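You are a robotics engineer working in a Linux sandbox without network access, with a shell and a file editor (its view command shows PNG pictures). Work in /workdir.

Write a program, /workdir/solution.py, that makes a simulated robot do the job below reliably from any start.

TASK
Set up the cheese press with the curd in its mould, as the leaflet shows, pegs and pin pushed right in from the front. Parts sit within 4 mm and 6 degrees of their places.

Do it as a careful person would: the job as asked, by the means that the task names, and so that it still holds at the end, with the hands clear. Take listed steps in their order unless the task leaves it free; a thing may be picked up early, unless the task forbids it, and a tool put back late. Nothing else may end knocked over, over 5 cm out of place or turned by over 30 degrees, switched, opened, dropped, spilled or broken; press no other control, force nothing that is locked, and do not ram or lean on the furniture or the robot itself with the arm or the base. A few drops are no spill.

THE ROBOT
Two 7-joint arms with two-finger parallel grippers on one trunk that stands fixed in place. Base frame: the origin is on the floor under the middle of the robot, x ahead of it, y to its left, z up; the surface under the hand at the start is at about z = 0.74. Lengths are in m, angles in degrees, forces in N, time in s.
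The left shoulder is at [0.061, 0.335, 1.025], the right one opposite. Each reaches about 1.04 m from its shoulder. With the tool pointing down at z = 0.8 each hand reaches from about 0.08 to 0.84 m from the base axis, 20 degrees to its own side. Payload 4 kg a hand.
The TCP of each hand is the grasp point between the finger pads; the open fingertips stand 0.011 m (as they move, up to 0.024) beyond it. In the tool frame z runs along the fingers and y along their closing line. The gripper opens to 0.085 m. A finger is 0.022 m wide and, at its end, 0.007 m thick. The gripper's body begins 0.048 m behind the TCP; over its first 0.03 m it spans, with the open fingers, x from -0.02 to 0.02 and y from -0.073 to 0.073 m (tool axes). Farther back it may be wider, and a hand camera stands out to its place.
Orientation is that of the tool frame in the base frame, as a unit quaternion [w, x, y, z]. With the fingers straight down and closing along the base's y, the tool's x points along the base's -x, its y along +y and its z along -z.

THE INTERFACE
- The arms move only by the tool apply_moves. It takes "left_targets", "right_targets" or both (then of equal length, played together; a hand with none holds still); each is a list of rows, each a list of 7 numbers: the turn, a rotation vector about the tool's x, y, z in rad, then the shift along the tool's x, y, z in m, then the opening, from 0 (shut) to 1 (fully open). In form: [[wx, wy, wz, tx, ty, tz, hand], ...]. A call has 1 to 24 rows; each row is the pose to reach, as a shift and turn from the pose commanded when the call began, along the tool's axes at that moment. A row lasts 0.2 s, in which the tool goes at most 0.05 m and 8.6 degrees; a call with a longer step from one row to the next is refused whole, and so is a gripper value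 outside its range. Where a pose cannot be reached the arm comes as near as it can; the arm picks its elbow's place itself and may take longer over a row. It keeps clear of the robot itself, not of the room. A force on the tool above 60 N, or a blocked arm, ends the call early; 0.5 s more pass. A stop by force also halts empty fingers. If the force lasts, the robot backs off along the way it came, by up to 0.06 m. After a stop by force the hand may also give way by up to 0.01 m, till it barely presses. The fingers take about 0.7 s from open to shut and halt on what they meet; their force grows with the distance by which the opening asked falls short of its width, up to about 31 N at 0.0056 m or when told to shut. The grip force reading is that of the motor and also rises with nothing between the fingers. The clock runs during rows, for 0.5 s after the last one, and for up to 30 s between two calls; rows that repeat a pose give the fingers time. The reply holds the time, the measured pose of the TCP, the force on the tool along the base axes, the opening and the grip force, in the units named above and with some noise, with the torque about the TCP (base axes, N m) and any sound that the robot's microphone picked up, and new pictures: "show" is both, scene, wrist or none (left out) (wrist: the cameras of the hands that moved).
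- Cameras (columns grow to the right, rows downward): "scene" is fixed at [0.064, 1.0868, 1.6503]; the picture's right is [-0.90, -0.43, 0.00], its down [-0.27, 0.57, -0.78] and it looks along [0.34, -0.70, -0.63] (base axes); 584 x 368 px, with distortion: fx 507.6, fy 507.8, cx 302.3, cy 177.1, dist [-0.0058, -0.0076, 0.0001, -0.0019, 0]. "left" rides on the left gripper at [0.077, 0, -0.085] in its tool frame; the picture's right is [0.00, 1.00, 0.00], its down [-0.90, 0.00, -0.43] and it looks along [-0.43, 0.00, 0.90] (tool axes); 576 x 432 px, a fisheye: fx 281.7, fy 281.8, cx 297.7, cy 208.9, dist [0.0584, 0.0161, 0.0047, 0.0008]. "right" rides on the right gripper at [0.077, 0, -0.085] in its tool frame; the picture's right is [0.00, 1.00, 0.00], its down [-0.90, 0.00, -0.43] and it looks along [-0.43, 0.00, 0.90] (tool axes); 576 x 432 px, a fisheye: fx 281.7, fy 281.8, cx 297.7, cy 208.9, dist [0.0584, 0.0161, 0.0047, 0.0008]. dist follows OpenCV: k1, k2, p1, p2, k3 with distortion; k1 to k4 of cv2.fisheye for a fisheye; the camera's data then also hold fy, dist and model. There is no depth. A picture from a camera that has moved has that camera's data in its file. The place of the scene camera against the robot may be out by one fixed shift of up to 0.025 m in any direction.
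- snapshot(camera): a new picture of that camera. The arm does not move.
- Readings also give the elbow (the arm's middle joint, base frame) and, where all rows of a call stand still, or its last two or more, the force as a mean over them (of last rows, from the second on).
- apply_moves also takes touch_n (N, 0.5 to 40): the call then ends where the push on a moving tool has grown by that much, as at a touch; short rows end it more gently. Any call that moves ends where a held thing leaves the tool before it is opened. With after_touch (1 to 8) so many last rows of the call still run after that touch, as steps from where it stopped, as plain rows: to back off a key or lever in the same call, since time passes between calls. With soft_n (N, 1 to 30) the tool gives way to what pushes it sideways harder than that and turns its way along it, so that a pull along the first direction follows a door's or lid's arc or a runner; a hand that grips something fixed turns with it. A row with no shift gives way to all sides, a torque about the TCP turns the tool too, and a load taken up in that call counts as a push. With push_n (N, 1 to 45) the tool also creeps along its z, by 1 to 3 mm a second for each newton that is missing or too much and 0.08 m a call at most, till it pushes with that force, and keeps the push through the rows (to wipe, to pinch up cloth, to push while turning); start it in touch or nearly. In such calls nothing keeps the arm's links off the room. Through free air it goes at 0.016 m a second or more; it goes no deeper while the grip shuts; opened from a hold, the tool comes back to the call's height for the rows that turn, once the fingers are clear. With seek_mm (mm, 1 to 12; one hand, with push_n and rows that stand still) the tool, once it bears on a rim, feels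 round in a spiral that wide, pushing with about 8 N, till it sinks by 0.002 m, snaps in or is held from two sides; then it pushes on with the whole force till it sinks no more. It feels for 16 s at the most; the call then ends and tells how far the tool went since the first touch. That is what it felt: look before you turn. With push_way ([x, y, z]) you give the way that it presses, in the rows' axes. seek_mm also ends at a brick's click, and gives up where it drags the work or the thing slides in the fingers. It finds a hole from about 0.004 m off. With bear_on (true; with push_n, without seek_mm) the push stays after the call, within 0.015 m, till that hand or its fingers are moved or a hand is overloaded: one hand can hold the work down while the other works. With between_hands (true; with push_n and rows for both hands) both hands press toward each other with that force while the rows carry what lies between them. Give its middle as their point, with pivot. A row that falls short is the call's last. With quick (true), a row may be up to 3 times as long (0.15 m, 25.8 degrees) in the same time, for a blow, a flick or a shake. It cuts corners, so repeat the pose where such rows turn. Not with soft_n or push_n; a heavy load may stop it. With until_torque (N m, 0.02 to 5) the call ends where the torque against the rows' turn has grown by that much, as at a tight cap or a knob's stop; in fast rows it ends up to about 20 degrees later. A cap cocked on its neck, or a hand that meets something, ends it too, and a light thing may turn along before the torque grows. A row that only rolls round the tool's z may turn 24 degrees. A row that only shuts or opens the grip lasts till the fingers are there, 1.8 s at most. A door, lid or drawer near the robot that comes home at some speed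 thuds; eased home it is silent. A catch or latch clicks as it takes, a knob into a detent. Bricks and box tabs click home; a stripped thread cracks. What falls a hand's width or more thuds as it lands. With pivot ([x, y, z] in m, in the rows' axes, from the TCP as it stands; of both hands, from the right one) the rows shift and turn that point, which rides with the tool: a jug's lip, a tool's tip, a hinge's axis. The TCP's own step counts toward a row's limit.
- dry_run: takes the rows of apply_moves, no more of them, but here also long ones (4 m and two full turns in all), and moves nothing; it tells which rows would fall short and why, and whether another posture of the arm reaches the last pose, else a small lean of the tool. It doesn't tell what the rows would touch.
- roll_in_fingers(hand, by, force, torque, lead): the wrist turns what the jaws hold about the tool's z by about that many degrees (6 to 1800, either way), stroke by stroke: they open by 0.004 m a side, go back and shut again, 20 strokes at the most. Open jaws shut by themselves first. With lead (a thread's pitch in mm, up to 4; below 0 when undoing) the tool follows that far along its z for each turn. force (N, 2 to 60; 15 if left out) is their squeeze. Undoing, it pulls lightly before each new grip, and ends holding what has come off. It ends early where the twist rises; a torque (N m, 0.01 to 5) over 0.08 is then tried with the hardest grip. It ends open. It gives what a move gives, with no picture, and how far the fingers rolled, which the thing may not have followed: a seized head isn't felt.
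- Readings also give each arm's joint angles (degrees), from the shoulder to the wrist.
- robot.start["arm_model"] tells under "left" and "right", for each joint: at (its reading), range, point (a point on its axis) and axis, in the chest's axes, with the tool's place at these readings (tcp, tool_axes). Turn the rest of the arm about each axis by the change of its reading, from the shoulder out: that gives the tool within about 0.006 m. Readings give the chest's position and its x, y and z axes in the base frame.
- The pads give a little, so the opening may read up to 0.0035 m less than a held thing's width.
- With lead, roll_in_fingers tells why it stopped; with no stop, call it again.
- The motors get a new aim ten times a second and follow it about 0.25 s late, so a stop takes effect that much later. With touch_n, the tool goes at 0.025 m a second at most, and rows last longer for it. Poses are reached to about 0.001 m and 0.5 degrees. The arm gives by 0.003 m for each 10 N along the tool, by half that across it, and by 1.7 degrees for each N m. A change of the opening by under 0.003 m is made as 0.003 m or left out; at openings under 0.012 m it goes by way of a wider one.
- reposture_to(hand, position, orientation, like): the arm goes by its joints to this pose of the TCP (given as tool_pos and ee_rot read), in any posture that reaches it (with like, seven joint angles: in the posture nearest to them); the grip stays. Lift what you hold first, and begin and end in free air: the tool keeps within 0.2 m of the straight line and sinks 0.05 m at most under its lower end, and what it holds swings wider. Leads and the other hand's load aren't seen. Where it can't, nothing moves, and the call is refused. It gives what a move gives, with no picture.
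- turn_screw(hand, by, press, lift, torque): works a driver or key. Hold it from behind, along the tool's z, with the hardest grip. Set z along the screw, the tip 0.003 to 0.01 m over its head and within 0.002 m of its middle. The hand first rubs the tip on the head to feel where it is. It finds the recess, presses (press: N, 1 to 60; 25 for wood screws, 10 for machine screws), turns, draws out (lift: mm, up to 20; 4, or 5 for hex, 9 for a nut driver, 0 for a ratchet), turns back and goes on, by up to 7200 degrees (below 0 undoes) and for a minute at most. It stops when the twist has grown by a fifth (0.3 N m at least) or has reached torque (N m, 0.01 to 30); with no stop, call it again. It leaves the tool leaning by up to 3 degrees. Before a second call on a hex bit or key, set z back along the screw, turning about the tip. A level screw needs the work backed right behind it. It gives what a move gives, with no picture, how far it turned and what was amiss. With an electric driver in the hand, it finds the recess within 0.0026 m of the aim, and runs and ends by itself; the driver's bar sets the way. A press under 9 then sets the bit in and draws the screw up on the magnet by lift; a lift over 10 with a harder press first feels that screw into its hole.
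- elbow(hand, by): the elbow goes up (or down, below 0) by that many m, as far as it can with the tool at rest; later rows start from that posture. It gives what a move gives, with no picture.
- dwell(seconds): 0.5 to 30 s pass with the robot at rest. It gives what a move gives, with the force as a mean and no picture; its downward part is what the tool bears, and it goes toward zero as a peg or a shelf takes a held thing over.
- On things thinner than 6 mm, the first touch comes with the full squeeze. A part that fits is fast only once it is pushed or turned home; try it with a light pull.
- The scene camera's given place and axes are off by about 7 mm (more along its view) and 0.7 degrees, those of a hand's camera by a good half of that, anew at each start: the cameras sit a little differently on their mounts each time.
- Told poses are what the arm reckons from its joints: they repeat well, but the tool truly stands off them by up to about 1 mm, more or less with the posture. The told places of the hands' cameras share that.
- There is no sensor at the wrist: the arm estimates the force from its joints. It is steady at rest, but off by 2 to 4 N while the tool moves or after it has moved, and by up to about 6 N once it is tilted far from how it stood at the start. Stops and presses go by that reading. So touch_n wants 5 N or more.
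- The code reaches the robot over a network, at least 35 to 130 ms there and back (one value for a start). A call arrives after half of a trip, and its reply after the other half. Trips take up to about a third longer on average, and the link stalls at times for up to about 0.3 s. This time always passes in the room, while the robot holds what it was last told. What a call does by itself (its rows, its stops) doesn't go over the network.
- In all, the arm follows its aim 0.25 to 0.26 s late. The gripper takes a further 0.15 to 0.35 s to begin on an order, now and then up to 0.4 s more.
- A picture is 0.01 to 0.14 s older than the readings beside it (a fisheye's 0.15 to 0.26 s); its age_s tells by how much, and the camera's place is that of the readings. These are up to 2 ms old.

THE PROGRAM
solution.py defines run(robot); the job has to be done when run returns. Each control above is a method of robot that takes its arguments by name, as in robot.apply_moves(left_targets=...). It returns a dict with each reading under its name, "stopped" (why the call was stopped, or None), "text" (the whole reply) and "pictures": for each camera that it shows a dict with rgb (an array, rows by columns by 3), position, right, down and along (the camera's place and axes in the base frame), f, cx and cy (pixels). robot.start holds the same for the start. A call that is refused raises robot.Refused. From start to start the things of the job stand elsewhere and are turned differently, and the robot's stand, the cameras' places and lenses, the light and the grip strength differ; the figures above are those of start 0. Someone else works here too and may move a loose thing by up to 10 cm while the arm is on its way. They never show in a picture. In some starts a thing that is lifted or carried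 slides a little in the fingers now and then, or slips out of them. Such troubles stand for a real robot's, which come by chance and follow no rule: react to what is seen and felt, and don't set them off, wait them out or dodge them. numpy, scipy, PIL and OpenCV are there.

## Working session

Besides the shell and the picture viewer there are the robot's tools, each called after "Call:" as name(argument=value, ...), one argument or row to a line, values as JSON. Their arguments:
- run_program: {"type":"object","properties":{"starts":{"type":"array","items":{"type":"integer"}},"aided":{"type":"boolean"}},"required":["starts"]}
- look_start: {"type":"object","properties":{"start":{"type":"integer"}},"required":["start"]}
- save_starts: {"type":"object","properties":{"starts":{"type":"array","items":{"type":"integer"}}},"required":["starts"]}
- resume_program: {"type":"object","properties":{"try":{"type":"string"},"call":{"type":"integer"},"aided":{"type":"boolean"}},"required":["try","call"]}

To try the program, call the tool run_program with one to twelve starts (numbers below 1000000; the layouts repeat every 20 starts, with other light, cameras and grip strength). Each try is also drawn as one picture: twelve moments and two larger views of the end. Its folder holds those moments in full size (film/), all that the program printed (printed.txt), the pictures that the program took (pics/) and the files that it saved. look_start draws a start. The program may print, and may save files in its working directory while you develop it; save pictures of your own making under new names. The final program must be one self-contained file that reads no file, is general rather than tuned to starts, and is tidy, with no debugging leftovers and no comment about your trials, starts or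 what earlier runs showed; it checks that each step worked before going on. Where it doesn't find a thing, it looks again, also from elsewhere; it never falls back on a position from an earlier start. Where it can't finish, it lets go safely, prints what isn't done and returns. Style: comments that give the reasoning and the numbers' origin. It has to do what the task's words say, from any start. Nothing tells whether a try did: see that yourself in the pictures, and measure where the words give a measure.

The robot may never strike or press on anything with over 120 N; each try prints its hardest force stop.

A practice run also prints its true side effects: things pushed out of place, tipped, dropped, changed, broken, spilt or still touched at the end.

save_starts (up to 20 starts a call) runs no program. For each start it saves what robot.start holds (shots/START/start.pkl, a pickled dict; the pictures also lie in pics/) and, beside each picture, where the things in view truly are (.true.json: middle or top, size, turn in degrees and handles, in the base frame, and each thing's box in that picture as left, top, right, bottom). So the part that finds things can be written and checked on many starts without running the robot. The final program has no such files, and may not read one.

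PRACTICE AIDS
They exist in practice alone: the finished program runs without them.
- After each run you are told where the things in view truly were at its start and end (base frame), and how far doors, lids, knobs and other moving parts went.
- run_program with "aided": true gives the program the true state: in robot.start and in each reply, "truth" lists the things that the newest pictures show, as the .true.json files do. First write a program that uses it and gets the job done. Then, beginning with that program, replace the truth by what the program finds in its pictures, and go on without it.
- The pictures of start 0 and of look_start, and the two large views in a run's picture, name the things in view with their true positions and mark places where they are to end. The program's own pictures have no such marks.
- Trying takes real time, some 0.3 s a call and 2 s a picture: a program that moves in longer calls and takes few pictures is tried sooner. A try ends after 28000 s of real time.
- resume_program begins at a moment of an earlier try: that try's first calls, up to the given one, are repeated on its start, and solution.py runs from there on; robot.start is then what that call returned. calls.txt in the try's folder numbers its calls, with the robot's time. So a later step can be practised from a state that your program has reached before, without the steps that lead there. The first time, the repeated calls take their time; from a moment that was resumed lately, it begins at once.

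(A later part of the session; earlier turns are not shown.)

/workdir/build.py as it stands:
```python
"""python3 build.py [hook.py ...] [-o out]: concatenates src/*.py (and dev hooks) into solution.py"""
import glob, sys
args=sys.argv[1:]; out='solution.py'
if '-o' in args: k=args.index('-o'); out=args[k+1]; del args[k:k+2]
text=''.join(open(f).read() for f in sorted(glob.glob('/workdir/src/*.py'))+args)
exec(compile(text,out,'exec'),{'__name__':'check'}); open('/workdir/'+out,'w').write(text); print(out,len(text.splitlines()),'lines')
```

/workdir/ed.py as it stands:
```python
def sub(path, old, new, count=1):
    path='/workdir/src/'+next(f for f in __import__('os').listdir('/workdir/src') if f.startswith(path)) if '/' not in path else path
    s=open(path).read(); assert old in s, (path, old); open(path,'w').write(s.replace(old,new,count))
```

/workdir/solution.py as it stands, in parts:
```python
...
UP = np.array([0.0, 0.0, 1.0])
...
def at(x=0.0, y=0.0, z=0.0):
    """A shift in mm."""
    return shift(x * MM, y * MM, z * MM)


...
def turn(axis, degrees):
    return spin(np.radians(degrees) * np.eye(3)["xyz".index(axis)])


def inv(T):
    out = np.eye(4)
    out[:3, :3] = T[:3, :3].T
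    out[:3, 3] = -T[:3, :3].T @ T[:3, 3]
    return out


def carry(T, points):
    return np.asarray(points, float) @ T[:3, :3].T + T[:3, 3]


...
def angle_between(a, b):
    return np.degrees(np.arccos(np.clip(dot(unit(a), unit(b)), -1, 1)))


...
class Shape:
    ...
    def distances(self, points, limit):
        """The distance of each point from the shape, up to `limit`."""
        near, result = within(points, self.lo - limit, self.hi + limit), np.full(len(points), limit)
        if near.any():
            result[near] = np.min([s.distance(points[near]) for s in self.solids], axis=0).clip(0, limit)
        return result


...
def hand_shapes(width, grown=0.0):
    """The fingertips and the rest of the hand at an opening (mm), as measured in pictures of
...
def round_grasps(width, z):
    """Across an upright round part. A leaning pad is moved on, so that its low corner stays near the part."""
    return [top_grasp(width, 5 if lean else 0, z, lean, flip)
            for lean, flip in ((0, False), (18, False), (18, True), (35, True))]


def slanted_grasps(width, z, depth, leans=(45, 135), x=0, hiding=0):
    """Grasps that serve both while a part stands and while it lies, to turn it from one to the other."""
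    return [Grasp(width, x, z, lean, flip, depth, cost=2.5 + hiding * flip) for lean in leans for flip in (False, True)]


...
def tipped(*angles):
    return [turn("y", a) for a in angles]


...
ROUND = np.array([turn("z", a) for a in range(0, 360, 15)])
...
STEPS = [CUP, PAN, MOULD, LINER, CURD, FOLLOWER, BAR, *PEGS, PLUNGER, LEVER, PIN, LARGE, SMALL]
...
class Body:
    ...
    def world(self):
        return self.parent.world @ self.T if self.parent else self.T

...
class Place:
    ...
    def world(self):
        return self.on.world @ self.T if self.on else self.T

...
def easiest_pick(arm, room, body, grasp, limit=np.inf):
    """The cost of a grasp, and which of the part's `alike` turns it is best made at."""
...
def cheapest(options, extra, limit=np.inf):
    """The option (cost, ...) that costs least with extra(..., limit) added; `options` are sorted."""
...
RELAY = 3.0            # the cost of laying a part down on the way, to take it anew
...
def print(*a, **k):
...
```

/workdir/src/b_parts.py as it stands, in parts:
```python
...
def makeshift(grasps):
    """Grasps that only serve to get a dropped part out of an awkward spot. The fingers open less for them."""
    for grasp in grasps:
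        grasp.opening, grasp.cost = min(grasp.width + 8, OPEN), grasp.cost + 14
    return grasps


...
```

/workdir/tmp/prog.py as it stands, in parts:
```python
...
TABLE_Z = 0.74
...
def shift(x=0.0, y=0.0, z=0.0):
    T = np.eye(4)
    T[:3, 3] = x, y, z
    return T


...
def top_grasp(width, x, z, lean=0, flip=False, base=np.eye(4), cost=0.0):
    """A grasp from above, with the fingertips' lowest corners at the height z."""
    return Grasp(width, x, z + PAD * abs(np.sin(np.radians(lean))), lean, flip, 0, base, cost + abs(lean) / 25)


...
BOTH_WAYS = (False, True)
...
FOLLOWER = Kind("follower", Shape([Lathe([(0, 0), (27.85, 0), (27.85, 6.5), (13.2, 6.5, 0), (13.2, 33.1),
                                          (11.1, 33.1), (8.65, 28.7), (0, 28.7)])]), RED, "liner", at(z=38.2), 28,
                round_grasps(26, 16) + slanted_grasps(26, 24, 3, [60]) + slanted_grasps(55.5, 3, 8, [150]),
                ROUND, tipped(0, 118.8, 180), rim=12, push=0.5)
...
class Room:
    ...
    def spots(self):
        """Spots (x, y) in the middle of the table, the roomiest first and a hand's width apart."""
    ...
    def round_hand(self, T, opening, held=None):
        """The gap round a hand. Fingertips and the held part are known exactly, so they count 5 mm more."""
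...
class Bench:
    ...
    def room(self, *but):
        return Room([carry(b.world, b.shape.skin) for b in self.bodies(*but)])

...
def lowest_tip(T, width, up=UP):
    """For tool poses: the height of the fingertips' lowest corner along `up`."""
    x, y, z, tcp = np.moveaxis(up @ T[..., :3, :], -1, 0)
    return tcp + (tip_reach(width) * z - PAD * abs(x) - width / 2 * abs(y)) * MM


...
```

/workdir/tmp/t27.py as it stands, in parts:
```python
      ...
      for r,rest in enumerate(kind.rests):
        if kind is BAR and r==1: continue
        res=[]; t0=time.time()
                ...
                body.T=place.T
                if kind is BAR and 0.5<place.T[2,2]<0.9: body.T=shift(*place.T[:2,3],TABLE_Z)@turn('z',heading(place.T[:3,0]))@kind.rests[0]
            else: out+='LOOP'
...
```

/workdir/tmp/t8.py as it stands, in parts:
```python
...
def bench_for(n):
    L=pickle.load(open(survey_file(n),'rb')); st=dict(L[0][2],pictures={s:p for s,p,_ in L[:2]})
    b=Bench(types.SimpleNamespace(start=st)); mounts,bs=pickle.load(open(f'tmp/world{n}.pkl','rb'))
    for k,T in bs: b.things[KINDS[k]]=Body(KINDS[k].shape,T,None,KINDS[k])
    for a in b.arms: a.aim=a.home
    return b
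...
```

```bash
cd /workdir && export OMP_NUM_THREADS=1 OPENBLAS_NUM_THREADS=1 PYTHONPATH=$PYTHONPATH:/workdir:/workdir/tmp && cp -r src tmp/src_ctx10a && cat tmp/t8.py && cat hooks/drop.py && cat > tmp/e5.py <<'E'
from ed import sub
sub('b','''def makeshift(grasps):''','''def makeshift(grasps):''')
sub('b','''           round_grasps(51.5, 11) + slanted_grasps(50, 17, 8, [45]) + slanted_grasps(49, 12, 8, [135]),
           ROUND, tipped(0, 82.8, 180), rim=6.5)''','''           round_grasps(51.5, 11) + slanted_grasps(50, 17, 8, [45]) + slanted_grasps(49, 12, 8, [135])
           + makeshift(slanted_grasps(49, 12, 8, (83, 180))), ROUND, tipped(0, 82.8, 180), rim=6.5)''')
sub('b','''             round_grasps(75.5, 30) + slanted_grasps(74, 25, 8), ROUND, tipped(0, 86.6, 180), rim=14)''',
'''             round_grasps(75.5, 30) + slanted_grasps(74, 25, 8) + makeshift(slanted_grasps(73, 20, 8, (87, 180))),
             ROUND, tipped(0, 86.6, 180), rim=14)''')
sub('b','''             round_grasps(68, 44) + slanted_grasps(66, 29, 8), ROUND, tipped(0, 86.4, 180), rim=47.7)''',
'''             round_grasps(68, 44) + slanted_grasps(66, 29, 8) + makeshift(slanted_grasps(65, 24, 8, (86, 180))),
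             ROUND, tipped(0, 86.4, 180), rim=47.7)''')
sub('b','''            round_grasps(53, 9) + slanted_grasps(53, 19, 10, [45]), ROUND, tipped(0, 90), rim=57)''',
'''            round_grasps(53, 9) + slanted_grasps(53, 19, 10, [45]) + makeshift(slanted_grasps(53, 17, 10, [90])),
            ROUND, tipped(0, 90), rim=57)''')
sub('b','''                round_grasps(26, 16) + slanted_grasps(26, 24, 3, [60]) + slanted_grasps(55.5, 3, 8, [150]),
                ROUND, tipped(0, 118.8, 180), rim=12, push=0.5)''','''                round_grasps(26, 16) + slanted_grasps(26, 24, 3, [60]) + slanted_grasps(55.5, 3, 8, [150])
                + makeshift(slanted_grasps(55.5, 3, 8, (119, 180))), ROUND, tipped(0, 118.8, 180), rim=12, push=0.5)''')
sub('b','''makeshift(slanted_grasps(47.5, 8, 5, [45]))''','''makeshift(slanted_grasps(47.5, 8, 5, (45, 90)))''')
sub('b','''makeshift(slanted_grasps(33.5, 7, 5, [45]))''','''makeshift(slanted_grasps(33.5, 7, 5, (45, 90)))''')
sub('b','''    (6, 18, np.eye(4)), *((57, x, at(8.5) @ turn("z", 90)) for x in (-7, 0, 7)))])''',
'''    (6, 18, np.eye(4)), *((57, x, at(8.5) @ turn("z", 90)) for x in (-7, 0, 7)))] + slanted_grasps(6, 0, 7, [-90], 24))''')
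sub('g','''        onward = cheapest(puts, lambda arm, grasp, limit: easiest_pick(arm, room, laid, grasp, limit)[0],
                          spare - picks[0][0])[0]
        # A part that lies upside down needs two relays; the first one only has to bring it nearer to upright.
        if tipping < angle_between(body.world[:3, 2], UP) / 30 - 1:
            onward = min(onward, 30 + tipping)
''','''        onward = cheapest(puts + righting * bool(tipping),
                          lambda arm, grasp, limit: easiest_pick(arm, room, laid, grasp, limit)[0],
                          spare - picks[0][0])[0]
        if tipping < angle_between(body.world[:3, 2], UP) / 30 - 1:
            onward = min(onward, 60 + tipping)
''')
sub('g','''    least = picks[0][0] + RELAY + puts[0][0]
''','''    least = picks[0][0] + RELAY + puts[0][0]
    # A part that has tipped over may need several relays. Then it will do to lay it so that it can be
    # stood up from there or, failing that, to bring it nearer to upright.
    righting = [(40, arm, grasp) for arm in arms for grasp in body.kind.grasps if grasp.T[2, 2] < -0.45]
''')
E
python3 tmp/e5.py && python3 build.py && cat > tmp/t28.py <<'E'
"""does any grasp make the hand's linkage meet its own part?"""
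from solution import *
for kind in STEPS:
    out=[]
    for i,g in enumerate(kind.grasps):
        d=min(hand_shapes(round(w))[1].distances(carry(inv(g.T),kind.shape.skin),0.02).min() for w in (g.width,g.opening))
        if d<0.004: out.append((i,round(d*1000,1)))
    print(kind.name,len(kind.grasps),out)
E
python3 tmp/t28.py
```

```text
from off import *
from prog import *
import os
def bench_for(n):
    L=pickle.load(open(survey_file(n),'rb')); st=dict(L[0][2],pictures={s:p for s,p,_ in L[:2]})
    b=Bench(types.SimpleNamespace(start=st)); mounts,bs=pickle.load(open(f'tmp/world{n}.pkl','rb'))
    for k,T in bs: b.things[KINDS[k]]=Body(KINDS[k].shape,T,None,KINDS[k])
    for a in b.arms: a.aim=a.home
    return b
def moves(b,kind):
    body=b.things[kind]; seat=Place(kind,b.things[KINDS[kind.on]],kind.seat); out=[]; t0=time.time()
    room=b.room(body)
    for hop in range(4):
        try: arm,g,place=next_move(body,seat,room,b.arms)
        except NoWay as e: out.append('XX('+str(e)+')'); break
        p=easiest_pick(arm,room,body,g)[0]; q,k=easiest_put(arm,room,place,g.T,g.width)
        out.append(f"{arm.side[0]}{kind.grasps.index(g)}:{p:.1f}+{q:.1f}"+('R' if kind.backing and k%3 else ''))
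        if place is seat: break
        body.T=place.T
    if kind.backing and not out[-1].startswith('XX'):
        T=seat.world@kind.alike[k]@g.T; h=b.other(arm)
        o=holding_poses(h,room,seat,arm,T,4)
        out.append(f'H{len(o)}'+(f"{(carry(inv(b.things[FRAME].T),o[0][1][:3,3])[:2]*1e3).round().astype(int)}{angle_between(o[0][1][:3,2],-UP):.0f}:{o[0][0]:.1f}" if o else 'XX'))
        c,arm,lean,flip=easiest_clamp(seat,kind.span+12,room,b.arms); out.append(f'SQ{arm.side[0]}{lean},{flip:d}:{c:.1f}' if arm else 'SQXX')
    body.T,body.parent=seat.T,seat.on
    dt=time.time()-t0
    return '>'.join(out)+(f'[{dt:.0f}s]' if dt>3 else '')
if __name__=='__main__':
  for n in map(int,sys.argv[1:]):
    b=bench_for(n); line=f'{n:2d}'
    for kind in STEPS:
        if os.environ.get('ONLY') and not kind.backing:
            x=b.things[kind]; x.T,x.parent=kind.seat,b.things[KINDS[kind.on]]; continue
        line+=f" {kind.name.split()[-1][:4] if kind not in(LARGE,SMALL) else kind.name[:3]} "+moves(b,kind)
    print(line,flush=True)

# dev only: lets go of parts on the way, to practise the recovery
_DROP = dict(plan=None, done=set(), run=0.0, last=None)
_DROP_P, _DROP_ONLY = 0.5, None
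_follow2 = Arm.follow
def _dropping(arm, poses, **o):
    d = _DROP
    if d['plan'] is None:
        rng = np.random.default_rng(int(abs(arm.robot.start['left_tool_pos'][0] * 1e4) + np.asarray(arm.robot.start['pictures']['left']['rgb']).sum()) + _CALLS[0])
        d['plan'] = {k: rng.uniform(0.0, 0.33) for k in _ALL.values() if (k.name in _DROP_ONLY if _DROP_ONLY else rng.random() < _DROP_P)}
    kind = arm.held and arm.held.kind
    names = [fr.name for fr in traceback.extract_stack()]
    if not kind or kind not in d['plan'] or kind in d['done'] or 'travel' not in names:
        return _follow2(arm, poses, **o)
    steps = np.cumsum([gap(A, B)[0] for A, B in zip([arm.aim, *poses], poses)])
    k = int(np.searchsorted(steps, d['plan'][kind]))
    if k >= len(poses):
        return _follow2(arm, poses, **o)
    d['done'].add(kind)
    k = max(k - 2, 0)
    first = max(k - 6, 0)
    if first: _follow2(arm, poses[:first])
    chunk = (poses[first:] + [poses[-1]] * 4)[:k - first + 4]
    rows = arm.rows(chunk)
    for row in rows[k - first:]:
        row[6] = min((arm.width + 8) / OPEN, 1.0)
    arm.read(arm.robot.apply_moves(**{arm.side + '_targets': rows}))
    arm.aim = arm.hand.T if arm.reply['stopped'] else chunk[-1]
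    print(f'DROP{arm.hand.T[:3, 3] * 1e3}', end=' ')
    _follow2(arm, [arm.aim] * 3)
    return 'the held thing left the tool'
Arm.follow = _dropping
solution.py 1946 lines
whey cup 12 []
drip pan 6 []
mould 12 []
liner 12 [(4, np.float64(3.0)), (5, np.float64(3.0))]
curd 8 []
follower 12 []
guide bar 7 []
left peg 22 []
right peg 22 []
plunger 18 [(4, np.float64(3.6)), (5, np.float64(3.6))]
lever 18 [(7, np.float64(0.4))]
pivot pin 22 []
large weight 8 []
small weight 8 []
```

```bash
cd /workdir && export OMP_NUM_THREADS=1 OPENBLAS_NUM_THREADS=1 PYTHONPATH=$PYTHONPATH:/workdir:/workdir/tmp && cat > tmp/e6.py <<'E'
from ed import sub
sub('b','''             [top_grasp(15, 110, 3, lean, flip, cost=1.5 * flip) for lean in (0, -18, 18, -35) for flip in BOTH_WAYS]
''','''             [top_grasp(15, 110, 3, lean, flip, cost=1.5 * flip) for lean in (0, -18, 18) for flip in BOTH_WAYS]
             + [top_grasp(15, 110, 3, -35)]
''')
E
python3 tmp/e6.py; cat build.py | head -30; cat tmp/prog.py | head -20; python3 build.py; (timeout 560 python3 tmp/t27.py 0 3 follower mould liner cup curd weight > tmp/o0.txt 2>&1 &  timeout 560 python3 tmp/t27.py 7 3 follower mould liner cup curd weight > tmp/o7.txt 2>&1; wait); cat tmp/o0.txt tmp/o7.txt
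```

```text
"""python3 build.py [hook.py ...] [-o out]: concatenates src/*.py (and dev hooks) into solution.py"""
import glob, sys
args=sys.argv[1:]; out='solution.py'
if '-o' in args: k=args.index('-o'); out=args[k+1]; del args[k:k+2]
text=''.join(open(f).read() for f in sorted(glob.glob('/workdir/src/*.py'))+args)
exec(compile(text,out,'exec'),{'__name__':'check'}); open('/workdir/'+out,'w').write(text); print(out,len(text.splitlines()),'lines')
import itertools
from contextlib import contextmanager, nullcontext, suppress
from functools import cached_property, lru_cache

import cv2
import numpy as np
from scipy.spatial import cKDTree
from scipy.spatial.transform import Rotation

MM = 0.001
HANDS = ("left", "right")
UP = np.array([0.0, 0.0, 1.0])
TABLE_Z = 0.74


# ---------------------------------------------------------------- poses (4 x 4 matrices)

def shift(x=0.0, y=0.0, z=0.0):
    T = np.eye(4)
    T[:3, 3] = x, y, z
solution.py 1947 lines
0 ey cup 0 0 0 0 | 0 0 2 2s
0 ey cup 1 3 8>3 5>0 | 3 4 X(0.34,-0.14) 5s
0 ey cup 2 7>3 7>3 7>3 | 7>3 7>3 7>3 14s
0 mould 0 0 0 0 | 0 0 0 2s
0 mould 1 5>0 5>0 4>0 | 3>0 9>5>0 7>5>0 8s
0 mould 2 6>5>0 6>5>0 6>5>0 | 6>3>0 6>5>0 6>3>0 17s
0 liner 0 0 0 0 | 0 0 0 2s
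0 liner 1 4>0 3>0 4>0 | 5>0 4>0 4>0 5s
0 liner 2 7>4>0 7>5>0 7>5>0 | 7>5>0 7>5>0 7>5>0 21s
0 curd 0 0 0 0 | 0 0 0 2s
0 curd 1 5>0 5>0 7>5>0 | 7>5>0 X(0.60,0.13) 5>0 9s
0 llower 0 0 0 0 | 0 0 0 2s
0 llower 1 6>6>6>6>LOOP 7>6>6>6>LOOP 8>6>6>6>LOOP | 6>6>6>6>LOOP 6>6>6>6>LOOP 8>6>6>6>LOOP 90s
0 llower 2 6>6>6>6>LOOP 6>6>6>6>LOOP 6>6>6>6>LOOP | 7>6>6>6>LOOP 7>6>6>6>LOOP 6>6>6>6>LOOP 93s
0 weight 0 0 0 0 | 0 X(0.74,-0.40) 2 1s
0 weight 1 5>0 5>0 5>0 | 4>0 5>0 X(0.48,-0.16) 11s
0 weight 0 1 0 1 | 2 2 2 2s
0 weight 1 4>0 6>5>0 5>0 | 6>5>0 5>0 6>5>0 21s
7 ey cup 0 0 0 0 | 0 0 1 3s
7 ey cup 1 3 3 5>0 | X(0.55,0.15) 7>3 5>0 8s
7 ey cup 2 7>3 7>1 7>3 | 7>3 7>3 7>3 18s
7 mould 0 0 0 0 | 0 0 0 2s
7 mould 1 5>0 3>0 5>0 | 5>0 4>0 5>0 5s
7 mould 2 7>4>0 7>4>0 7>4>0 | 7>4>0 7>4>0 6>5>0 20s
7 liner 0 0 0 2 | 0 0 0 2s
7 liner 1 4>0 4>0 4>0 | 7>5>0 4>0 4>0 8s
7 liner 2 6>4>0 7>5>0 7>5>0 | 7>5>0 7>5>0 7>5>0 23s
7 curd 0 0 0 0 | 1 1 0 3s
7 curd 1 5>0 5>0 5>0 | 6>4>0 5>0 7>5>0 11s
7 llower 0 0 0 0 | 0 0 0 2s
7 llower 1 6>6>6>6>LOOP 7>6>6>6>LOOP 8>6>6>6>LOOP | 9>6>6>6>LOOP 6>6>6>6>LOOP 7>6>6>6>LOOP 86s
7 llower 2 6>6>6>6>LOOP 6>6>6>6>LOOP 6>6>6>6>LOOP | 6>6>6>6>LOOP 6>6>6>6>LOOP 6>6>6>6>LOOP 87s
7 weight 0 1 1 0 | 1 1 1 1s
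7 weight 1 5>0 6>5>0 7>5>0 | 5>0 6>5>0 5>0 24s
7 weight 0 0 0 0 | X(0.48,-0.14) 0 1 2s
7 weight 1 5>0 5>0 5>0 | 6>5>0 7>5>0 7>4>0 26s
```

```bash
cd /workdir && export OMP_NUM_THREADS=1 OPENBLAS_NUM_THREADS=1 PYTHONPATH=$PYTHONPATH:/workdir:/workdir/tmp && cp solution.py tmp/prog.py 2>/dev/null; ls -la tmp/prog.py; cat > tmp/t29.py <<'E'
from t8 import *
b=bench_for(0); kind=FOLLOWER; body=b.things[kind]; room=b.room(body)
spot=room.spots[0]; print(spot)
for r in (0,1,2):
  rest=kind.rests[r]; print(rest.round(3)[2])
  for yaw in range(0,360,30) if r==1 else [0]:
    body.T=shift(*spot,TABLE_Z)@turn('z',yaw)@rest
    print(r,yaw,[(i,a.side[0],round(easiest_pick(a,room,body,g)[0],1)) for i,g in enumerate(kind.grasps) for a in b.arms if easiest_pick(a,room,body,g)[0]<99])
for i,g in enumerate(kind.grasps):
    T=shift(*spot,TABLE_Z)@kind.rests[1]@g.T
    print(i,round(angle_between(T[:3,2],-UP)),round((lowest_tip(T,g.width)-TABLE_Z)*1e3,1),round(room.round_hand(T,g.opening)*1e3,1), g.T[2,2].round(2))
E
python3 tmp/t29.py; git status 2>/dev/null | head -3; ls -la prog.py tmp/prog.py
```

```text
-rw-r--r-- 1 agent agent 102208 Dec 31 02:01 tmp/prog.py
[0.66 0.15]
[0. 0. 1. 0.]
0 0 [(0, 'l', np.float64(0.0)), (1, 'l', np.float64(0.2)), (1, 'r', np.float64(1.2)), (2, 'l', np.float64(0.0)), (2, 'r', np.float64(0.8)), (3, 'l', np.float64(0.1)), (3, 'r', np.float64(0.2)), (5, 'l', np.float64(2.7)), (5, 'r', np.float64(0.2))]
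[-0.876  0.    -0.482  0.028]
1 0 [(7, 'l', np.float64(4.9)), (7, 'r', np.float64(6.5)), (8, 'l', np.float64(2.2)), (8, 'r', np.float64(3.7)), (9, 'l', np.float64(0.0)), (9, 'r', np.float64(3.4))]
1 30 [(7, 'l', np.float64(0.1)), (7, 'r', np.float64(0.6)), (8, 'l', np.float64(0.3)), (9, 'l', np.float64(0.1))]
1 60 [(4, 'l', np.float64(4.5)), (6, 'l', np.float64(0.5)), (6, 'r', np.float64(0.5)), (7, 'l', np.float64(0.1)), (7, 'r', np.float64(0.2)), (8, 'l', np.float64(0.2)), (8, 'r', np.float64(6.2)), (9, 'l', np.float64(0.1)), (9, 'r', np.float64(5.8))]
1 90 [(6, 'l', np.float64(1.5)), (6, 'r', np.float64(1.0)), (7, 'l', np.float64(1.5)), (7, 'r', np.float64(1.0)), (8, 'l', np.float64(0.2)), (8, 'r', np.float64(4.3)), (9, 'l', np.float64(0.2)), (9, 'r', np.float64(4.3)), (10, 'r', np.float64(0.2)), (11, 'r', np.float64(0.2))]
1 120 [(6, 'l', np.float64(6.1)), (6, 'r', np.float64(4.1)), (7, 'r', np.float64(3.9)), (8, 'l', np.float64(0.1)), (8, 'r', np.float64(2.7)), (9, 'l', np.float64(0.2)), (9, 'r', np.float64(3.5))]
1 150 [(8, 'l', np.float64(0.1)), (8, 'r', np.float64(2.8)), (9, 'l', np.float64(2.0)), (9, 'r', np.float64(3.1))]
1 180 [(8, 'l', np.float64(0.0)), (8, 'r', np.float64(4.7)), (9, 'l', np.float64(1.9)), (9, 'r', np.float64(8.4))]
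1 210 [(6, 'l', np.float64(4.9)), (8, 'l', np.float64(0.1)), (9, 'l', np.float64(0.3))]
1 240 [(4, 'l', np.float64(5.3)), (4, 'r', np.float64(3.6)), (6, 'l', np.float64(1.0)), (7, 'l', np.float64(1.1)), (8, 'l', np.float64(0.1)), (9, 'l', np.float64(0.2))]
1 270 [(4, 'l', np.float64(5.6)), (4, 'r', np.float64(0.2)), (6, 'l', np.float64(0.2)), (7, 'l', np.float64(0.2)), (8, 'l', np.float64(0.2)), (9, 'l', np.float64(0.2)), (10, 'l', np.float64(1.9)), (11, 'l', np.float64(1.9))]
1 300 [(7, 'l', np.float64(0.1)), (8, 'l', np.float64(0.2)), (8, 'r', np.float64(3.5)), (9, 'l', np.float64(0.1)), (9, 'r', np.float64(3.4))]
1 330 [(6, 'l', np.float64(2.7)), (7, 'l', np.float64(2.3)), (8, 'l', np.float64(2.9)), (8, 'r', np.float64(3.0)), (9, 'l', np.float64(0.1)), (9, 'r', np.float64(2.7))]
[-0.     0.    -1.     0.033]
2 0 [(6, 'l', np.float64(0.1)), (6, 'r', np.float64(0.1)), (7, 'l', np.float64(0.2)), (7, 'r', np.float64(0.3)), (8, 'l', np.float64(2.5)), (8, 'r', np.float64(0.2)), (10, 'l', np.float64(0.0)), (11, 'l', np.float64(0.0))]
0 119 10.2 0.0 -1.0
1 101 3.0 0.0 -0.95
2 101 3.0 0.0 -0.95
3 84 1.5 0.0 -0.82
4 59 5.0 19.4 -0.5
5 59 5.0 0.0 -0.5
6 31 13.6 0.0 0.87
7 31 13.6 0.0 0.87
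8 0 18.1 20.0 0.48
9 0 18.1 20.0 0.48
10 61 12.6 0.0 1.0
11 61 12.6 0.0 1.0
-rw-r--r-- 1 agent agent 102208 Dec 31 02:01 tmp/prog.pyls: cannot access 'prog.py': No such file or directory
```

```bash
cd /workdir && export OMP_NUM_THREADS=1 OPENBLAS_NUM_THREADS=1 PYTHONPATH=$PYTHONPATH:/workdir:/workdir/tmp && head -12 tmp/off.py off.py 2>/dev/null; cat > tmp/e7.py <<'E'
from ed import sub
sub('b','''slanted_grasps(26, 24, 3, [60])''','''slanted_grasps(26, 24, 3, [75])''')
sub('b','''                + makeshift(slanted_grasps(55.5, 3, 8, (119, 180))), ROUND, tipped(0, 118.8, 180), rim=12, push=0.5)''',
'''                + makeshift(slanted_grasps(55.5, 3, 8, (119, 180))),
                ROUND, tipped(0, 30, 118.8, 180), rim=12, push=0.5)    # let go at 30 degrees, it falls flat''')
sub('g','grasp.T[2, 2] < -0.45]','grasp.T[2, 2] < -0.2]')
E
python3 tmp/e7.py; python3 build.py; python3 build.py -o tmp/prog.py; sed -i "s/if kind is BAR and r==1: continue/if kind in (BAR,FOLLOWER) and r==1: continue/; s/if kind is BAR and 0.5</if kind in (BAR,FOLLOWER) and 0.5</" tmp/t27.py; python3 tmp/t28.py | grep foll; (timeout 560 python3 tmp/t27.py 0 3 follower peg > tmp/o0.txt 2>&1 &  timeout 560 python3 tmp/t27.py 7 3 follower pin > tmp/o7.txt 2>&1; wait); cat tmp/o0.txt tmp/o7.txt
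```

```text
==> off.py <==
"""offline access to saved views"""
import pickle,glob,re,types,sys,time
import numpy as np, cv2
np.set_printoptions(precision=4,suppress=True,linewidth=200)
def source():
    return ''.join(open(f).read() for f in sorted(glob.glob('/workdir/src/*.py')))
open('/workdir/tmp/prog.py','w').write(source()); sys.path.insert(0,'/workdir/tmp')
import prog as P
def survey_file(n):
    return sorted(glob.glob(f'/workdir/runs/0*_start{n}/survey.pkl'))[-1]
def load(n):
    L=pickle.load(open(survey_file(n) if isinstance(n,int) else n,'rb'))
solution.py 1948 lines
tmp/prog.py 1948 lines
follower 12 []
Traceback (most recent call last):
  File "/workdir/tmp/t27.py", line 2, in <module>
    from t8 import *
  File "/workdir/tmp/t8.py", line 1, in <module>
    from off import *
  File "/workdir/off.py", line 30, in <module>
    KINDS={k.name:k for k in [P.FRAME,P.SAUCER,P.LEAFLET]+P.STEPS}
                              ^^^^^^^
AttributeError: module 'prog' has no attribute 'FRAME'
7 llower 0 0 0 0 | 0 0 0 2s
7 llower 2 9>5>0 5>0 7>5>0 | 6>5>0 7>5>0 7>4>0 48s
7 llower 3 7>5>0 6>4>0 6>4>0 | 7>5>0 7>4>0 7>5>0 58s
7 ot pin 0 0 0 0 | 8>1 1 11>1 53s
7 ot pin 1 9>1 8>1 8>1 | X(0.55,0.04) 8>1 20>9>1 95s
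```

```bash
cd /workdir && cat src/c_sight.py; cat off.py | sed -n 12,60p; cat lg.py
```

```text
# ---------------------------------------------------------------- seeing

class Body:
    """A thing with a pose: in the base frame, or on a parent (the frame, or a hand)."""

    def __init__(self, shape=None, T=np.eye(4), parent=None, kind=None):
        self.shape, self.T, self.parent, self.kind = shape, T, parent, kind

    @property
    def world(self):
        return self.parent.world @ self.T if self.parent else self.T

    def attach(self, parent):
        self.T = inv(parent.world) @ self.world if parent else self.world
        self.parent = parent

    def chain(self):
        return [self] + (self.parent.chain() if self.parent else [])


COARSE = 4                                     # px


class View:
    """One picture of a hand's fisheye camera."""

    def __init__(self, picture, arm):
        self.rgb = np.asarray(picture["rgb"])
        self.focal, self.centre = np.float32([[picture["f"], picture["fy"]], [picture["cx"], picture["cy"]]])
        self.dist = np.float32(picture["dist"])
        self.hand, self.mount = arm.hand, arm.mount
        self.fingers = [Body(shape, parent=arm.hand) for shape in hand_shapes(round(arm.width), 1.0)]
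        # The camera's axes are told with one more digit than the tool's quaternion.
        axes = Rotation.from_matrix(np.c_[picture["right"], picture["down"], picture["along"]]).as_matrix()
        self.tool = arm.hand.T.copy()
        self.tool[:3, :3] = axes @ MOUNT[:3, :3].T
        # Colour counts for more than brightness: shading moves an edge, a change of hue doesn't.
        image = self.rgb.astype(np.float32)
        grey = image.mean(axis=2, keepdims=True)
        self.image = cv2.GaussianBlur(grey + 1.5 * (image - grey), (0, 0), 0.6)

    @cached_property
    def gradients(self):
        soft = cv2.GaussianBlur(self.image, (0, 0), 1.2)
        return cv2.Sobel(soft, -1, 1, 0) / 8, cv2.Sobel(soft, -1, 0, 1) / 8

    def pose_of(self, body):
        """A body's pose in the camera frame; None stands for the base frame."""
        if body is None:
            return inv(self.tool @ self.mount.T)
        if body is self.hand:
            return inv(self.mount.T)
        return self.pose_of(body.parent) @ body.T

    def bend(self, angle):
        """OpenCV's fisheye law: the radius in the picture for an angle off the axis."""
        (k1, k2, k3, k4), square = self.dist, angle * angle
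        return angle * (1 + square * (k1 + square * (k2 + square * (k3 + square * k4))))

    def project(self, points):
        x, y, z = np.moveaxis(points, -1, 0)
        r = np.sqrt(x * x + y * y) + 1e-9
        scale = self.bend(np.arctan2(r, z)) / r
        return np.stack([x * scale * self.focal[0] + self.centre[0], y * scale * self.focal[1] + self.centre[1]], -1)

    @cached_property
    def rays(self):
        """The directions through a coarse grid of pixels, COARSE apart."""
        v, u = np.mgrid[:self.rgb.shape[0]:COARSE, :self.rgb.shape[1]:COARSE] + (COARSE - 1) / 2
        bent = (np.c_[u.ravel(), v.ravel()] - self.centre) / self.focal
        angles = np.linspace(0, 1.5, 100)
        angle = np.interp(length(bent), self.bend(angles), angles)
        return np.c_[unit(bent) * np.sin(angle)[:, None], np.cos(angle)]

    def open_rays(self, others):
        """Which of the rays meet neither the fingers nor any of `others`."""
        free = self.inside(self.project(self.rays), 0)
        for body in [*self.fingers, *others]:
            T = self.pose_of(body)
            free[free] = np.isinf(body.shape.hit(inv(T)[:3, 3], self.rays[free] @ T[:3, :3]))
        return free

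    @cached_property
    def tints(self):
        """Each pixel's lightness, redness and yellowness, as logarithms against the table's grey
        (that takes out the light, the exposure and the colour cast), and the contrast round it."""
        logs = np.log(cv2.GaussianBlur(self.rgb, (0, 0), 0.8).astype(np.float32) + 8)
        camera = inv(self.pose_of(None))
        rays = self.rays @ camera[:3, :3].T
        spots = camera[:3, 3] + rays * (TABLE_Z - camera[2, 3]) / np.minimum(rays[:, 2:], -1e-6)
        on_table = self.open_rays([]) & (abs(spots[:, 0] - 0.6) < 0.33) & (abs(spots[:, 1]) < 0.6)
        axes = np.float32([[1 / 3, 1, 0], [1 / 3, -1, 1], [1 / 3, 0, -1]])
        tints = logs @ axes
        samples = tints[::COARSE, ::COARSE].reshape(-1, 3)[on_table | (on_table.sum() < 50)]
        samples = samples[::len(samples) // 400 + 1]
        # The table is the commonest colour that is nearly neutral.
        crowd = (length((samples[:, None] - samples) / (0.15, 0.04, 0.04)) < 1).sum(axis=1)
        tints -= samples[(crowd * np.exp(-(samples[:, 1:] ** 2).sum(axis=1) / 0.2 ** 2)).argmax()]
        relief = abs(tints[..., 0] - cv2.GaussianBlur(tints[..., 0], (0, 0), 3))
        return [*cv2.split(tints), cv2.GaussianBlur(relief, (0, 0), 1.5)]

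    def likeness(self, colour, where=slice(None)):
        """From 0 to 1 for each pixel: whether its tints lie in the colour's ranges."""
        margins = [np.minimum(tint[where] - low, high - tint[where]) / softness
                   for tint, (low, high), softness in zip(self.tints, colour, (0.15, 0.04, 0.06, 0.04))]
        return np.clip(np.min(margins, axis=0) + 0.5, 0, 1)

    def inside(self, pixels, border=4):
        size = np.array(self.rgb.shape[1::-1])
        in_circle = length((pixels - self.centre) / self.focal) < 1.18
        return in_circle & within(pixels, (border, border), size - 1 - border)

    def unhidden(self, points, others, fingers=True):
        """Which of the points (camera frame) show in the picture."""
        shown = self.inside(self.project(points)) & (points[:, 2] > 0.02)
        for body in [*others, *self.fingers * fingers]:
            back = inv(self.pose_of(body))
            shown[shown] = ~body.shape.hides(back[:3, 3], carry(back, points[shown]))
        return shown

    def shown(self, body, others):
        """The share of a body that lies in the picture and isn't hidden by anything else."""
        skin = body.shape.skin[::len(body.shape.skin) // 60 + 1]
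        return self.unhidden(carry(self.pose_of(body), skin), [b for b in others if b is not body]).mean()

    def edges_of(self, body, others):
        """A body's visible edge samples: camera-frame points, their pixels and their normals."""
        T = self.pose_of(body)
        points, tangents = body.shape.outline(inv(T)[:3, 3])
        points, tangents = carry(T, points), tangents @ T[:3, :3].T
        keep = length(np.cross(unit(points), tangents)) > 0.3    # not seen end-on
        keep[keep] = self.unhidden(points[keep], [body] + [b for b in others if b is not body],
                                   fingers=body.shape is not PADS)
        points, tangents = points[keep], tangents[keep]
        pixels = self.project(points)
        along = unit(self.project(points + 1e-4 * tangents) - pixels)
        return points, pixels, np.c_[-along[:, 1], along[:, 0]]

    def search(self, pixels, normals, reach):
        """The offset (px) along each normal to the likeliest edge, and that edge's contrast."""
        steps = np.arange(-reach - 1, reach + 1.01, 0.5)
        along = np.c_[-normals[:, 1], normals[:, 0]]
        profile = 0
        for side in (-1.2, 0, 1.2):
            where = (pixels[:, None] + steps[:, None] * normals[:, None] + side * along[:, None]).astype(np.float32)
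            profile = profile + cv2.remap(self.image, where, None, cv2.INTER_CUBIC, borderMode=cv2.BORDER_REPLICATE)
        slope = length(profile[:, 2:] - profile[:, :-2]) / (3 * np.sqrt(3))
        middle, steps = slope[:, 1:-1], steps[2:-2]
        peaks = (middle > slope[:, :-2]) & (middle >= slope[:, 2:])
        score = peaks * np.sqrt(middle) * np.exp(-0.5 * (steps / (0.6 * reach)) ** 2)
        i, j = np.arange(len(pixels)), score.argmax(axis=1)
        a, b, c = slope[i, j], slope[i, j + 1], slope[i, j + 2]
        found = score[i, j] > 0
        offset = steps[j] + 0.25 * (a - c) / np.minimum(a - 2 * b + c, -1e-6)
        return np.where(found, offset, reach), b * found


def spread(x, y, z, about_x=0.0, about_y=0.0, about_z=0.0):
    """How far a pose may be off along (mm) and about (degrees) its own axes."""
    return np.diag(np.r_[np.array([x, y, z]) * MM, np.radians([about_x, about_y, about_z])])


def spread_in(axes, body_pose, doubt):
    """A spread that is given in other axes (the tool's, the table's), for use on a body."""
    R = body_pose[:3, :3].T @ axes[:3, :3]
    return np.kron(np.eye(2), R) @ doubt


def lock_on(views, body, span, others=()):
    """Tries thousands of poses within `span` of the present one and keeps the one with most edge
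    under its outline. This gets `fit` past the parallel edges on which it could settle."""
    outlines = [(view, *view.edges_of(body, others)) for view in views]
    chance, best = np.random.default_rng(0), np.zeros((1, 6))
    for share, count in ((1, 4000), (0.2, 1200), (0.05, 400)):
        moves = np.resize(best, (count, 6)) + share * chance.uniform(-1, 1, (count, 6)) @ span.T
        moves = np.vstack([best, moves])
        turns = Rotation.from_rotvec(moves[:, 3:]).as_matrix()
        scores = np.zeros(len(moves))
        for view, points, _, normals in outlines:
            if len(points):
                T, few = view.pose_of(body), slice(None, None, len(points) // 120 + 1)
                moved = (np.float32(T[:3, :3] @ turns) @ np.float32(carry(inv(T), points[few]).T)
                         + np.float32(carry(T, moves[:, :3]))[..., None])
                pixels = view.project(moved.transpose(0, 2, 1))
                across = sum(cv2.remap(g, pixels, None, cv2.INTER_LINEAR) * n[:, None]
                             for g, n in zip(view.gradients, np.float32(normals[few].T)))
                scores += np.sqrt(np.minimum(length(across), 30)).mean(axis=1) * len(points)
        best = moves[np.argsort(-scores, kind="stable")[:count // 130]]
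    body.T = body.T @ untwist(best[0])


def fit(sightings, loose, others=(), reaches=(5, 4, 3, 2, 2), priors=None):
    """Moves the `loose` bodies ({body: spread}) until the models' edges lie on the pictures' edges.

    `sightings` are (view, body) pairs; `others` may hide them. Gauss-Newton steps with a
    shrinking search range (px); a body's starting pose, or its entry in `priors`, is its prior."""
    bodies = list(loose)
    priors = {b: (priors or {}).get(b, b.T) for b in bodies}
    state = {b: np.linalg.lstsq(loose[b], twist(inv(priors[b]) @ b.T), rcond=1e-6)[0] for b in bodies}
    for reach in reaches:
        H, g = np.eye(6 * len(bodies)), -np.concatenate([state[b] for b in bodies])
        for view, body in sightings:
            points, pixels, normals = view.edges_of(body, others)
            if len(points) < 3:
                continue
            offset, contrast = view.search(pixels, normals, reach)
            pull = np.stack([((view.project(points + 1e-5 * e) - pixels) * normals).sum(axis=1) / 1e-5
                             for e in np.eye(3)], axis=1)
            J = np.zeros((len(points), len(g)))
            for k, b in enumerate(bodies):
                if b is view.mount:
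                    J[:, 6 * k:6 * k + 6] = -np.c_[pull, np.cross(points, pull)] @ loose[b]
                elif b in body.chain():
                    T = view.pose_of(b)
                    local = pull @ T[:3, :3]
                    J[:, 6 * k:6 * k + 6] = np.c_[local, np.cross(carry(inv(T), points), local)] @ loose[b]
            # Neighbouring samples share their errors, so each counts as if the picture were 1.3 px
            # in doubt and the model 0.5 mm.
            doubt = 1.3 ** 2 + (0.5 * MM * length(pull)) ** 2
            weight = np.clip(contrast / 7, 0, 1) ** 2 / (1 + (offset / (0.35 * reach)) ** 2) ** 2 / doubt
            H += J.T @ (J * weight[:, None])
            g += J.T @ (weight * offset)
        step = np.linalg.solve(H, g).reshape(-1, 6)
        for b, change in zip(bodies, step):
            state[b] = state[b] + change
            b.T = priors[b] @ untwist(loose[b] @ state[b])


def support(views, body, others=()):
    """The share of a body's visible edges that the pictures show where the model has them."""
    hits = []
    for view in views:
        _, pixels, normals = view.edges_of(body, others)
        if len(pixels):
            offset, contrast = view.search(pixels, normals, 2)
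            hits.append(np.clip(contrast / 6, 0, 1) ** 2 * np.exp(-0.5 * (offset / 0.7) ** 2))
    return np.concatenate(hits).sum() / (sum(map(len, hits)) + 10) if hits else 0.0


def refit(views, body, near, far, others):
    """Fits a body that should lie within the spread `near` of its pose, and returns its support.
    If a pose up to `far` off matches clearly better, the body has moved and gets that one."""
    sightings, start = [(view, body) for view in views], body.T
    fit(sightings, {body: near}, others, (6, 4, 3, 2, 2))
    stayed, score = body.T, support(views, body, others)
    if far is not None and score < 0.7:
        body.T = start
        lock_on(views, body, far, others)
        fit(sightings, {body: near + far / 5}, others)
        if support(views, body, others) < score + 0.1:
            body.T = stayed
    return support(views, body, others)
    L=pickle.load(open(survey_file(n) if isinstance(n,int) else n,'rb'))
    robot=types.SimpleNamespace(start=L[0][2])
    arms={s:P.Arm(robot,s) for s in P.HANDS}; views=[]; truth={}
    for s,p,r in L:
        arms[s].read(r); views.append(P.View(p,arms[s]))
        for t in r.get('truth',[]): truth[(t['name'],tuple(t['centre']))]=t
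    return arms,views,list(truth.values())
def grid(ims,cols,out):
    ims=list(ims)
    while len(ims)%cols: ims.append(np.zeros_like(ims[0]))
    cv2.imwrite(out,np.vstack([np.hstack(ims[r:r+cols]) for r in range(0,len(ims),cols)]))
def overlay(view,bodies,others=(),scale=2,cols=None):
    im=cv2.resize(view.rgb[:,:,::-1],None,fx=scale,fy=scale,interpolation=cv2.INTER_CUBIC)
    for k,b in enumerate(bodies):
        _,uv,_=view.edges_of(b,others)
        for p in (uv+0.5)*scale-0.5: cv2.circle(im,(int(round(p[0])),int(round(p[1]))),0 if scale<3 else 1,cols[k] if cols else (0,255,0),-1)
    return im
NAMES={'cheese press frame':'frame','whey cup':'whey cup','drip pan':'drip pan','cheese mould':'mould','mould liner':'liner','curd round':'curd','mould follower':'follower','guide bar':'guide bar','locking peg':'left peg','plunger':'plunger','press lever':'lever','pivot pin':'pivot pin','large press weight':'large weight','small press weight':'small weight','curd saucer':'saucer','leaflet':'leaflet'}
KINDS={k.name:k for k in [P.FRAME,P.SAUCER,P.LEAFLET]+P.STEPS}
def true_pose(t):
    n=NAMES[t['name']]; x,y,z=t['centre']; T=P.shift(x,y,t['foot_top_z'][0])@P.turn('z',t['yaw'])
    if n=='drip pan': T=T@P.at(y=14.5)
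    if n=='lever': T=T@P.at(x=-139.5)
    if n=='guide bar': T=T@P.at(z=8)
    if n=='left peg': T=T@P.turn('z',90)@P.at(-8.5,0,6.8)
    if n=='pivot pin': T=T@P.turn('z',90)@P.at(-9.2,0,6.6)
    if n=='plunger': T=T@P.at(z=82)@P.turn('x',180)
    if n=='leaflet': T=T@P.at(y=-96.5)
    return KINDS[n],T
"""python3 lg.py RUN [idx ...] [-s scale] [-b] : list looks or draw overlays (after state; -b before) to tmp/a.png"""
from off import *
from prog import *
ALL={k.name:k for k in [FRAME,SAUCER,LEAFLET]+STEPS}
def folder(r): return sorted(glob.glob(f'/workdir/runs/{r}*'))[0] if not str(r).startswith('/') else r
def load_log(r):
    D=pickle.load(open(folder(r)+'/log.pkl','rb'))
    for p in list(D['start']['pictures'].values())+[e['pic'] for e in D['log']]: p['rgb']=cv2.imdecode(p['rgb'],1)
    return D
def restore(f,s):
    f.things={ALL[n]:Body(ALL[n].shape,T.copy(),None,ALL[n]) for n,(T,p) in s['things'].items()}
    hands={a.side:a.hand for a in f.arms}
    for n,(T,p) in s['things'].items(): f.things[ALL[n]].parent=hands.get(p) or (f.things[ALL[p]] if p else None)
    for a in f.arms:
        d=s['arms'][a.side]; a.mount.T,a.hand.T,a.aim,a.opening,a.width=d['mount'],d['hand'],d['aim'],d['opening'],d['width']
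        a.hold=d.get('hold')
        a.held=d['held'] and f.things[ALL[d['held']]]
        if d['held']=='curd': a.held.shape=curd_shape(a.width)
        if d['grasp']: a.grasp=Grasp.__new__(Grasp); a.grasp.__dict__.update(d['grasp'])
def fitter(D): return Fitter(types.SimpleNamespace(start=D['start']))
def view_of(f,e):
    a=f.arms[e['side']=='right']; keep=a.hand.T,a.width; a.read(e['reply']); v=View(e['pic'],a); a.hand.T,a.width=keep; return v
def at_look(D,i,when='before'):
    f=fitter(D); e=D['log'][i]; restore(f,e[when]); return f,f.arms[e['side']=='right'],view_of(f,e)
if __name__=='__main__':
    args=sys.argv[1:]; scale=1; when='after'; crop=None; raw=False
    if '-s' in args: k=args.index('-s'); scale=float(args[k+1]); del args[k:k+2]
    if '-c' in args: k=args.index('-c'); crop=list(map(int,args[k+1].split(','))); del args[k:k+2]
    if '-b' in args: args.remove('-b'); when='before'
    if '-r' in args: args.remove('-r'); raw=True
    D=load_log(args[0])
    if len(args)==1:
        last=None
        for i,e in enumerate(D['log']):
            if e['step']!=last: print(f"\n{e['step']}:",end=' '); last=e['step']
            print(f"{i}{e['side'][0]}@{e['call']}:{e['who'].split('<')[0]}",end=' ')
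        print()
    else:
        ims=[]
        for i in map(int,args[1:]):
            f,a,v=at_look(D,i,when); bs=f.bodies()
            im=overlay(v,[] if raw else bs,bs,scale,[(0,0,255) if b is a.held else (0,255,0) for b in bs])
            if crop: im=im[int(crop[1]*scale):int(crop[3]*scale),int(crop[0]*scale):int(crop[2]*scale)].copy()
            cv2.putText(im,f"{i} {D['log'][i]['who'].split('<')[0]}",(4,14),0,0.5,(255,255,0),1); ims.append(im)
        grid(ims,max(1,min(len(ims),int(1800/ims[0].shape[1]))),'/workdir/tmp/a.png')
def residuals(v,bodies,others,scale=2,gain=6,reach=3):
    im=(np.clip(cv2.resize(v.rgb[:,:,::-1],None,fx=scale,fy=scale,interpolation=cv2.INTER_CUBIC)/255.,0,1)**0.7*255).astype(np.uint8)
    for b in bodies:
        _,uv,n=v.edges_of(b,others)
        if not len(uv): continue
        off,con=v.search(uv,n,reach)
        for p,d,o,c in zip(uv,n,off,con):
            q=(p+0.5)*scale-0.5; col=(0,255,0) if c>6 else (0,200,255) if c>3 else (255,0,0)
            cv2.circle(im,tuple(np.round(q).astype(int)),1,col,-1)
            if c>3: cv2.line(im,tuple(np.round(q).astype(int)),tuple(np.round(q+d*o*scale*gain).astype(int)),(0,0,255),1)
    return im
```

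```bash
cd /workdir && export OMP_NUM_THREADS=1 OPENBLAS_NUM_THREADS=1 PYTHONPATH=$PYTHONPATH:/workdir:/workdir/tmp && python3 lg.py 050_start93 | tail -3 && python3 lg.py 050_start93 114 115 -s 1.3 -b
```

```text
right peg: 89r@366:hover 90r@369:take 91r@373:take 92r@378:sight 93r@389:sight 94r@401:push_in 95r@413:push_in 96r@420:confirm 
plunger: 97r@424:hover 98r@427:take 99r@431:take 100r@435:sight 101r@438:sight 102r@441:confirm 103l@448:hover 104l@451:take 105l@455:take 106l@459:sight 107l@461:sight 108l@465:sight 109l@468:confirm 
lever: 110r@475:hover 111r@478:take 112r@482:take 113r@487:set_down 114r@490:look_at 115r@493:look_at 116r@496:look_at 117r@499:look_at 118r@502:look_round 119r@505:look_round 120r@508:look_round 121r@511:look_round 122l@516:look_round 123l@519:look_round 124l@522:look_round 125l@525:look_round 126r@530:look_at 127r@533:look_at 128r@536:look_round 129r@539:look_round 130r@542:look_round 131r@545:look_round 132l@551:look_round 133l@554:look_round 134l@557:look_round 135l@560:look_round 136r@565:look_at 137r@568:look_at 138r@571:look_at 139r@574:look_at 140r@577:look_round 141r@580:look_round 142r@583:look_round 143r@586:look_round 144l@591:look_round 145l@594:look_round 146l@597:look_round 147l@600:look_round 148r@606:look_round 149r@609:look_round 150r@612:look_round 151r@615:look_round 152l@621:look_round 153l@624:look_round 154l@627:look_round 155l@630:look_round 156r@635:look_at 157r@638:look_at 158r@641:look_at 159r@644:look_at 160r@647:look_round 161r@650:look_round 162r@653:look_round 163r@656:look_round 164l@661:look_round 165l@664:look_round 166l@667:look_round 167l@670:look_round 168r@675:look_at 169r@678:look_at 170r@681:look_round 171r@684:look_round 172r@687:look_round 173r@690:look_round 174l@696:look_round 175l@699:look_round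 176l@702:look_round 177l@705:look_round 178r@710:look_at 179r@713:look_at 180r@716:look_at 181r@719:look_at 182r@722:look_round 183r@725:look_round 184r@728:look_round 185r@731:look_round 186l@736:look_round 187l@739:look_round 188l@742:look_round 189l@745:look_round 190r@751:look_round 191r@754:look_round 192r@757:look_round 193r@760:look_round 194l@766:look_round 195l@769:look_round 196l@772:look_round 197l@775:look_round 198r@780:look_at 199r@783:look_at 200r@786:look_at 201r@789:look_at 202r@792:look_round 203r@795:look_round 204r@798:look_round 205r@801:look_round 206l@806:look_round 207l@809:look_round 208l@812:look_round 209l@815:look_round 210r@820:look_at 211r@823:look_at 212r@826:look_round 213r@829:look_round 214r@832:look_round 215r@835:look_round 216l@841:look_round 217l@844:look_round 218l@847:look_round 219l@850:look_round 220r@855:look_at 221r@858:look_at 222r@861:look_at 223r@864:look_at 224r@867:look_round 225r@870:look_round 226r@873:look_round 227r@876:look_round 228l@881:look_round 229l@884:look_round 230l@887:look_round 231l@890:look_round 232r@895:look_at 233r@898:look_at 234r@901:look_round 235r@904:look_round 236r@907:look_round 237r@910:look_round 238l@916:look_round 239l@919:look_round 240l@922:look_round 241l@925:look_round 
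```

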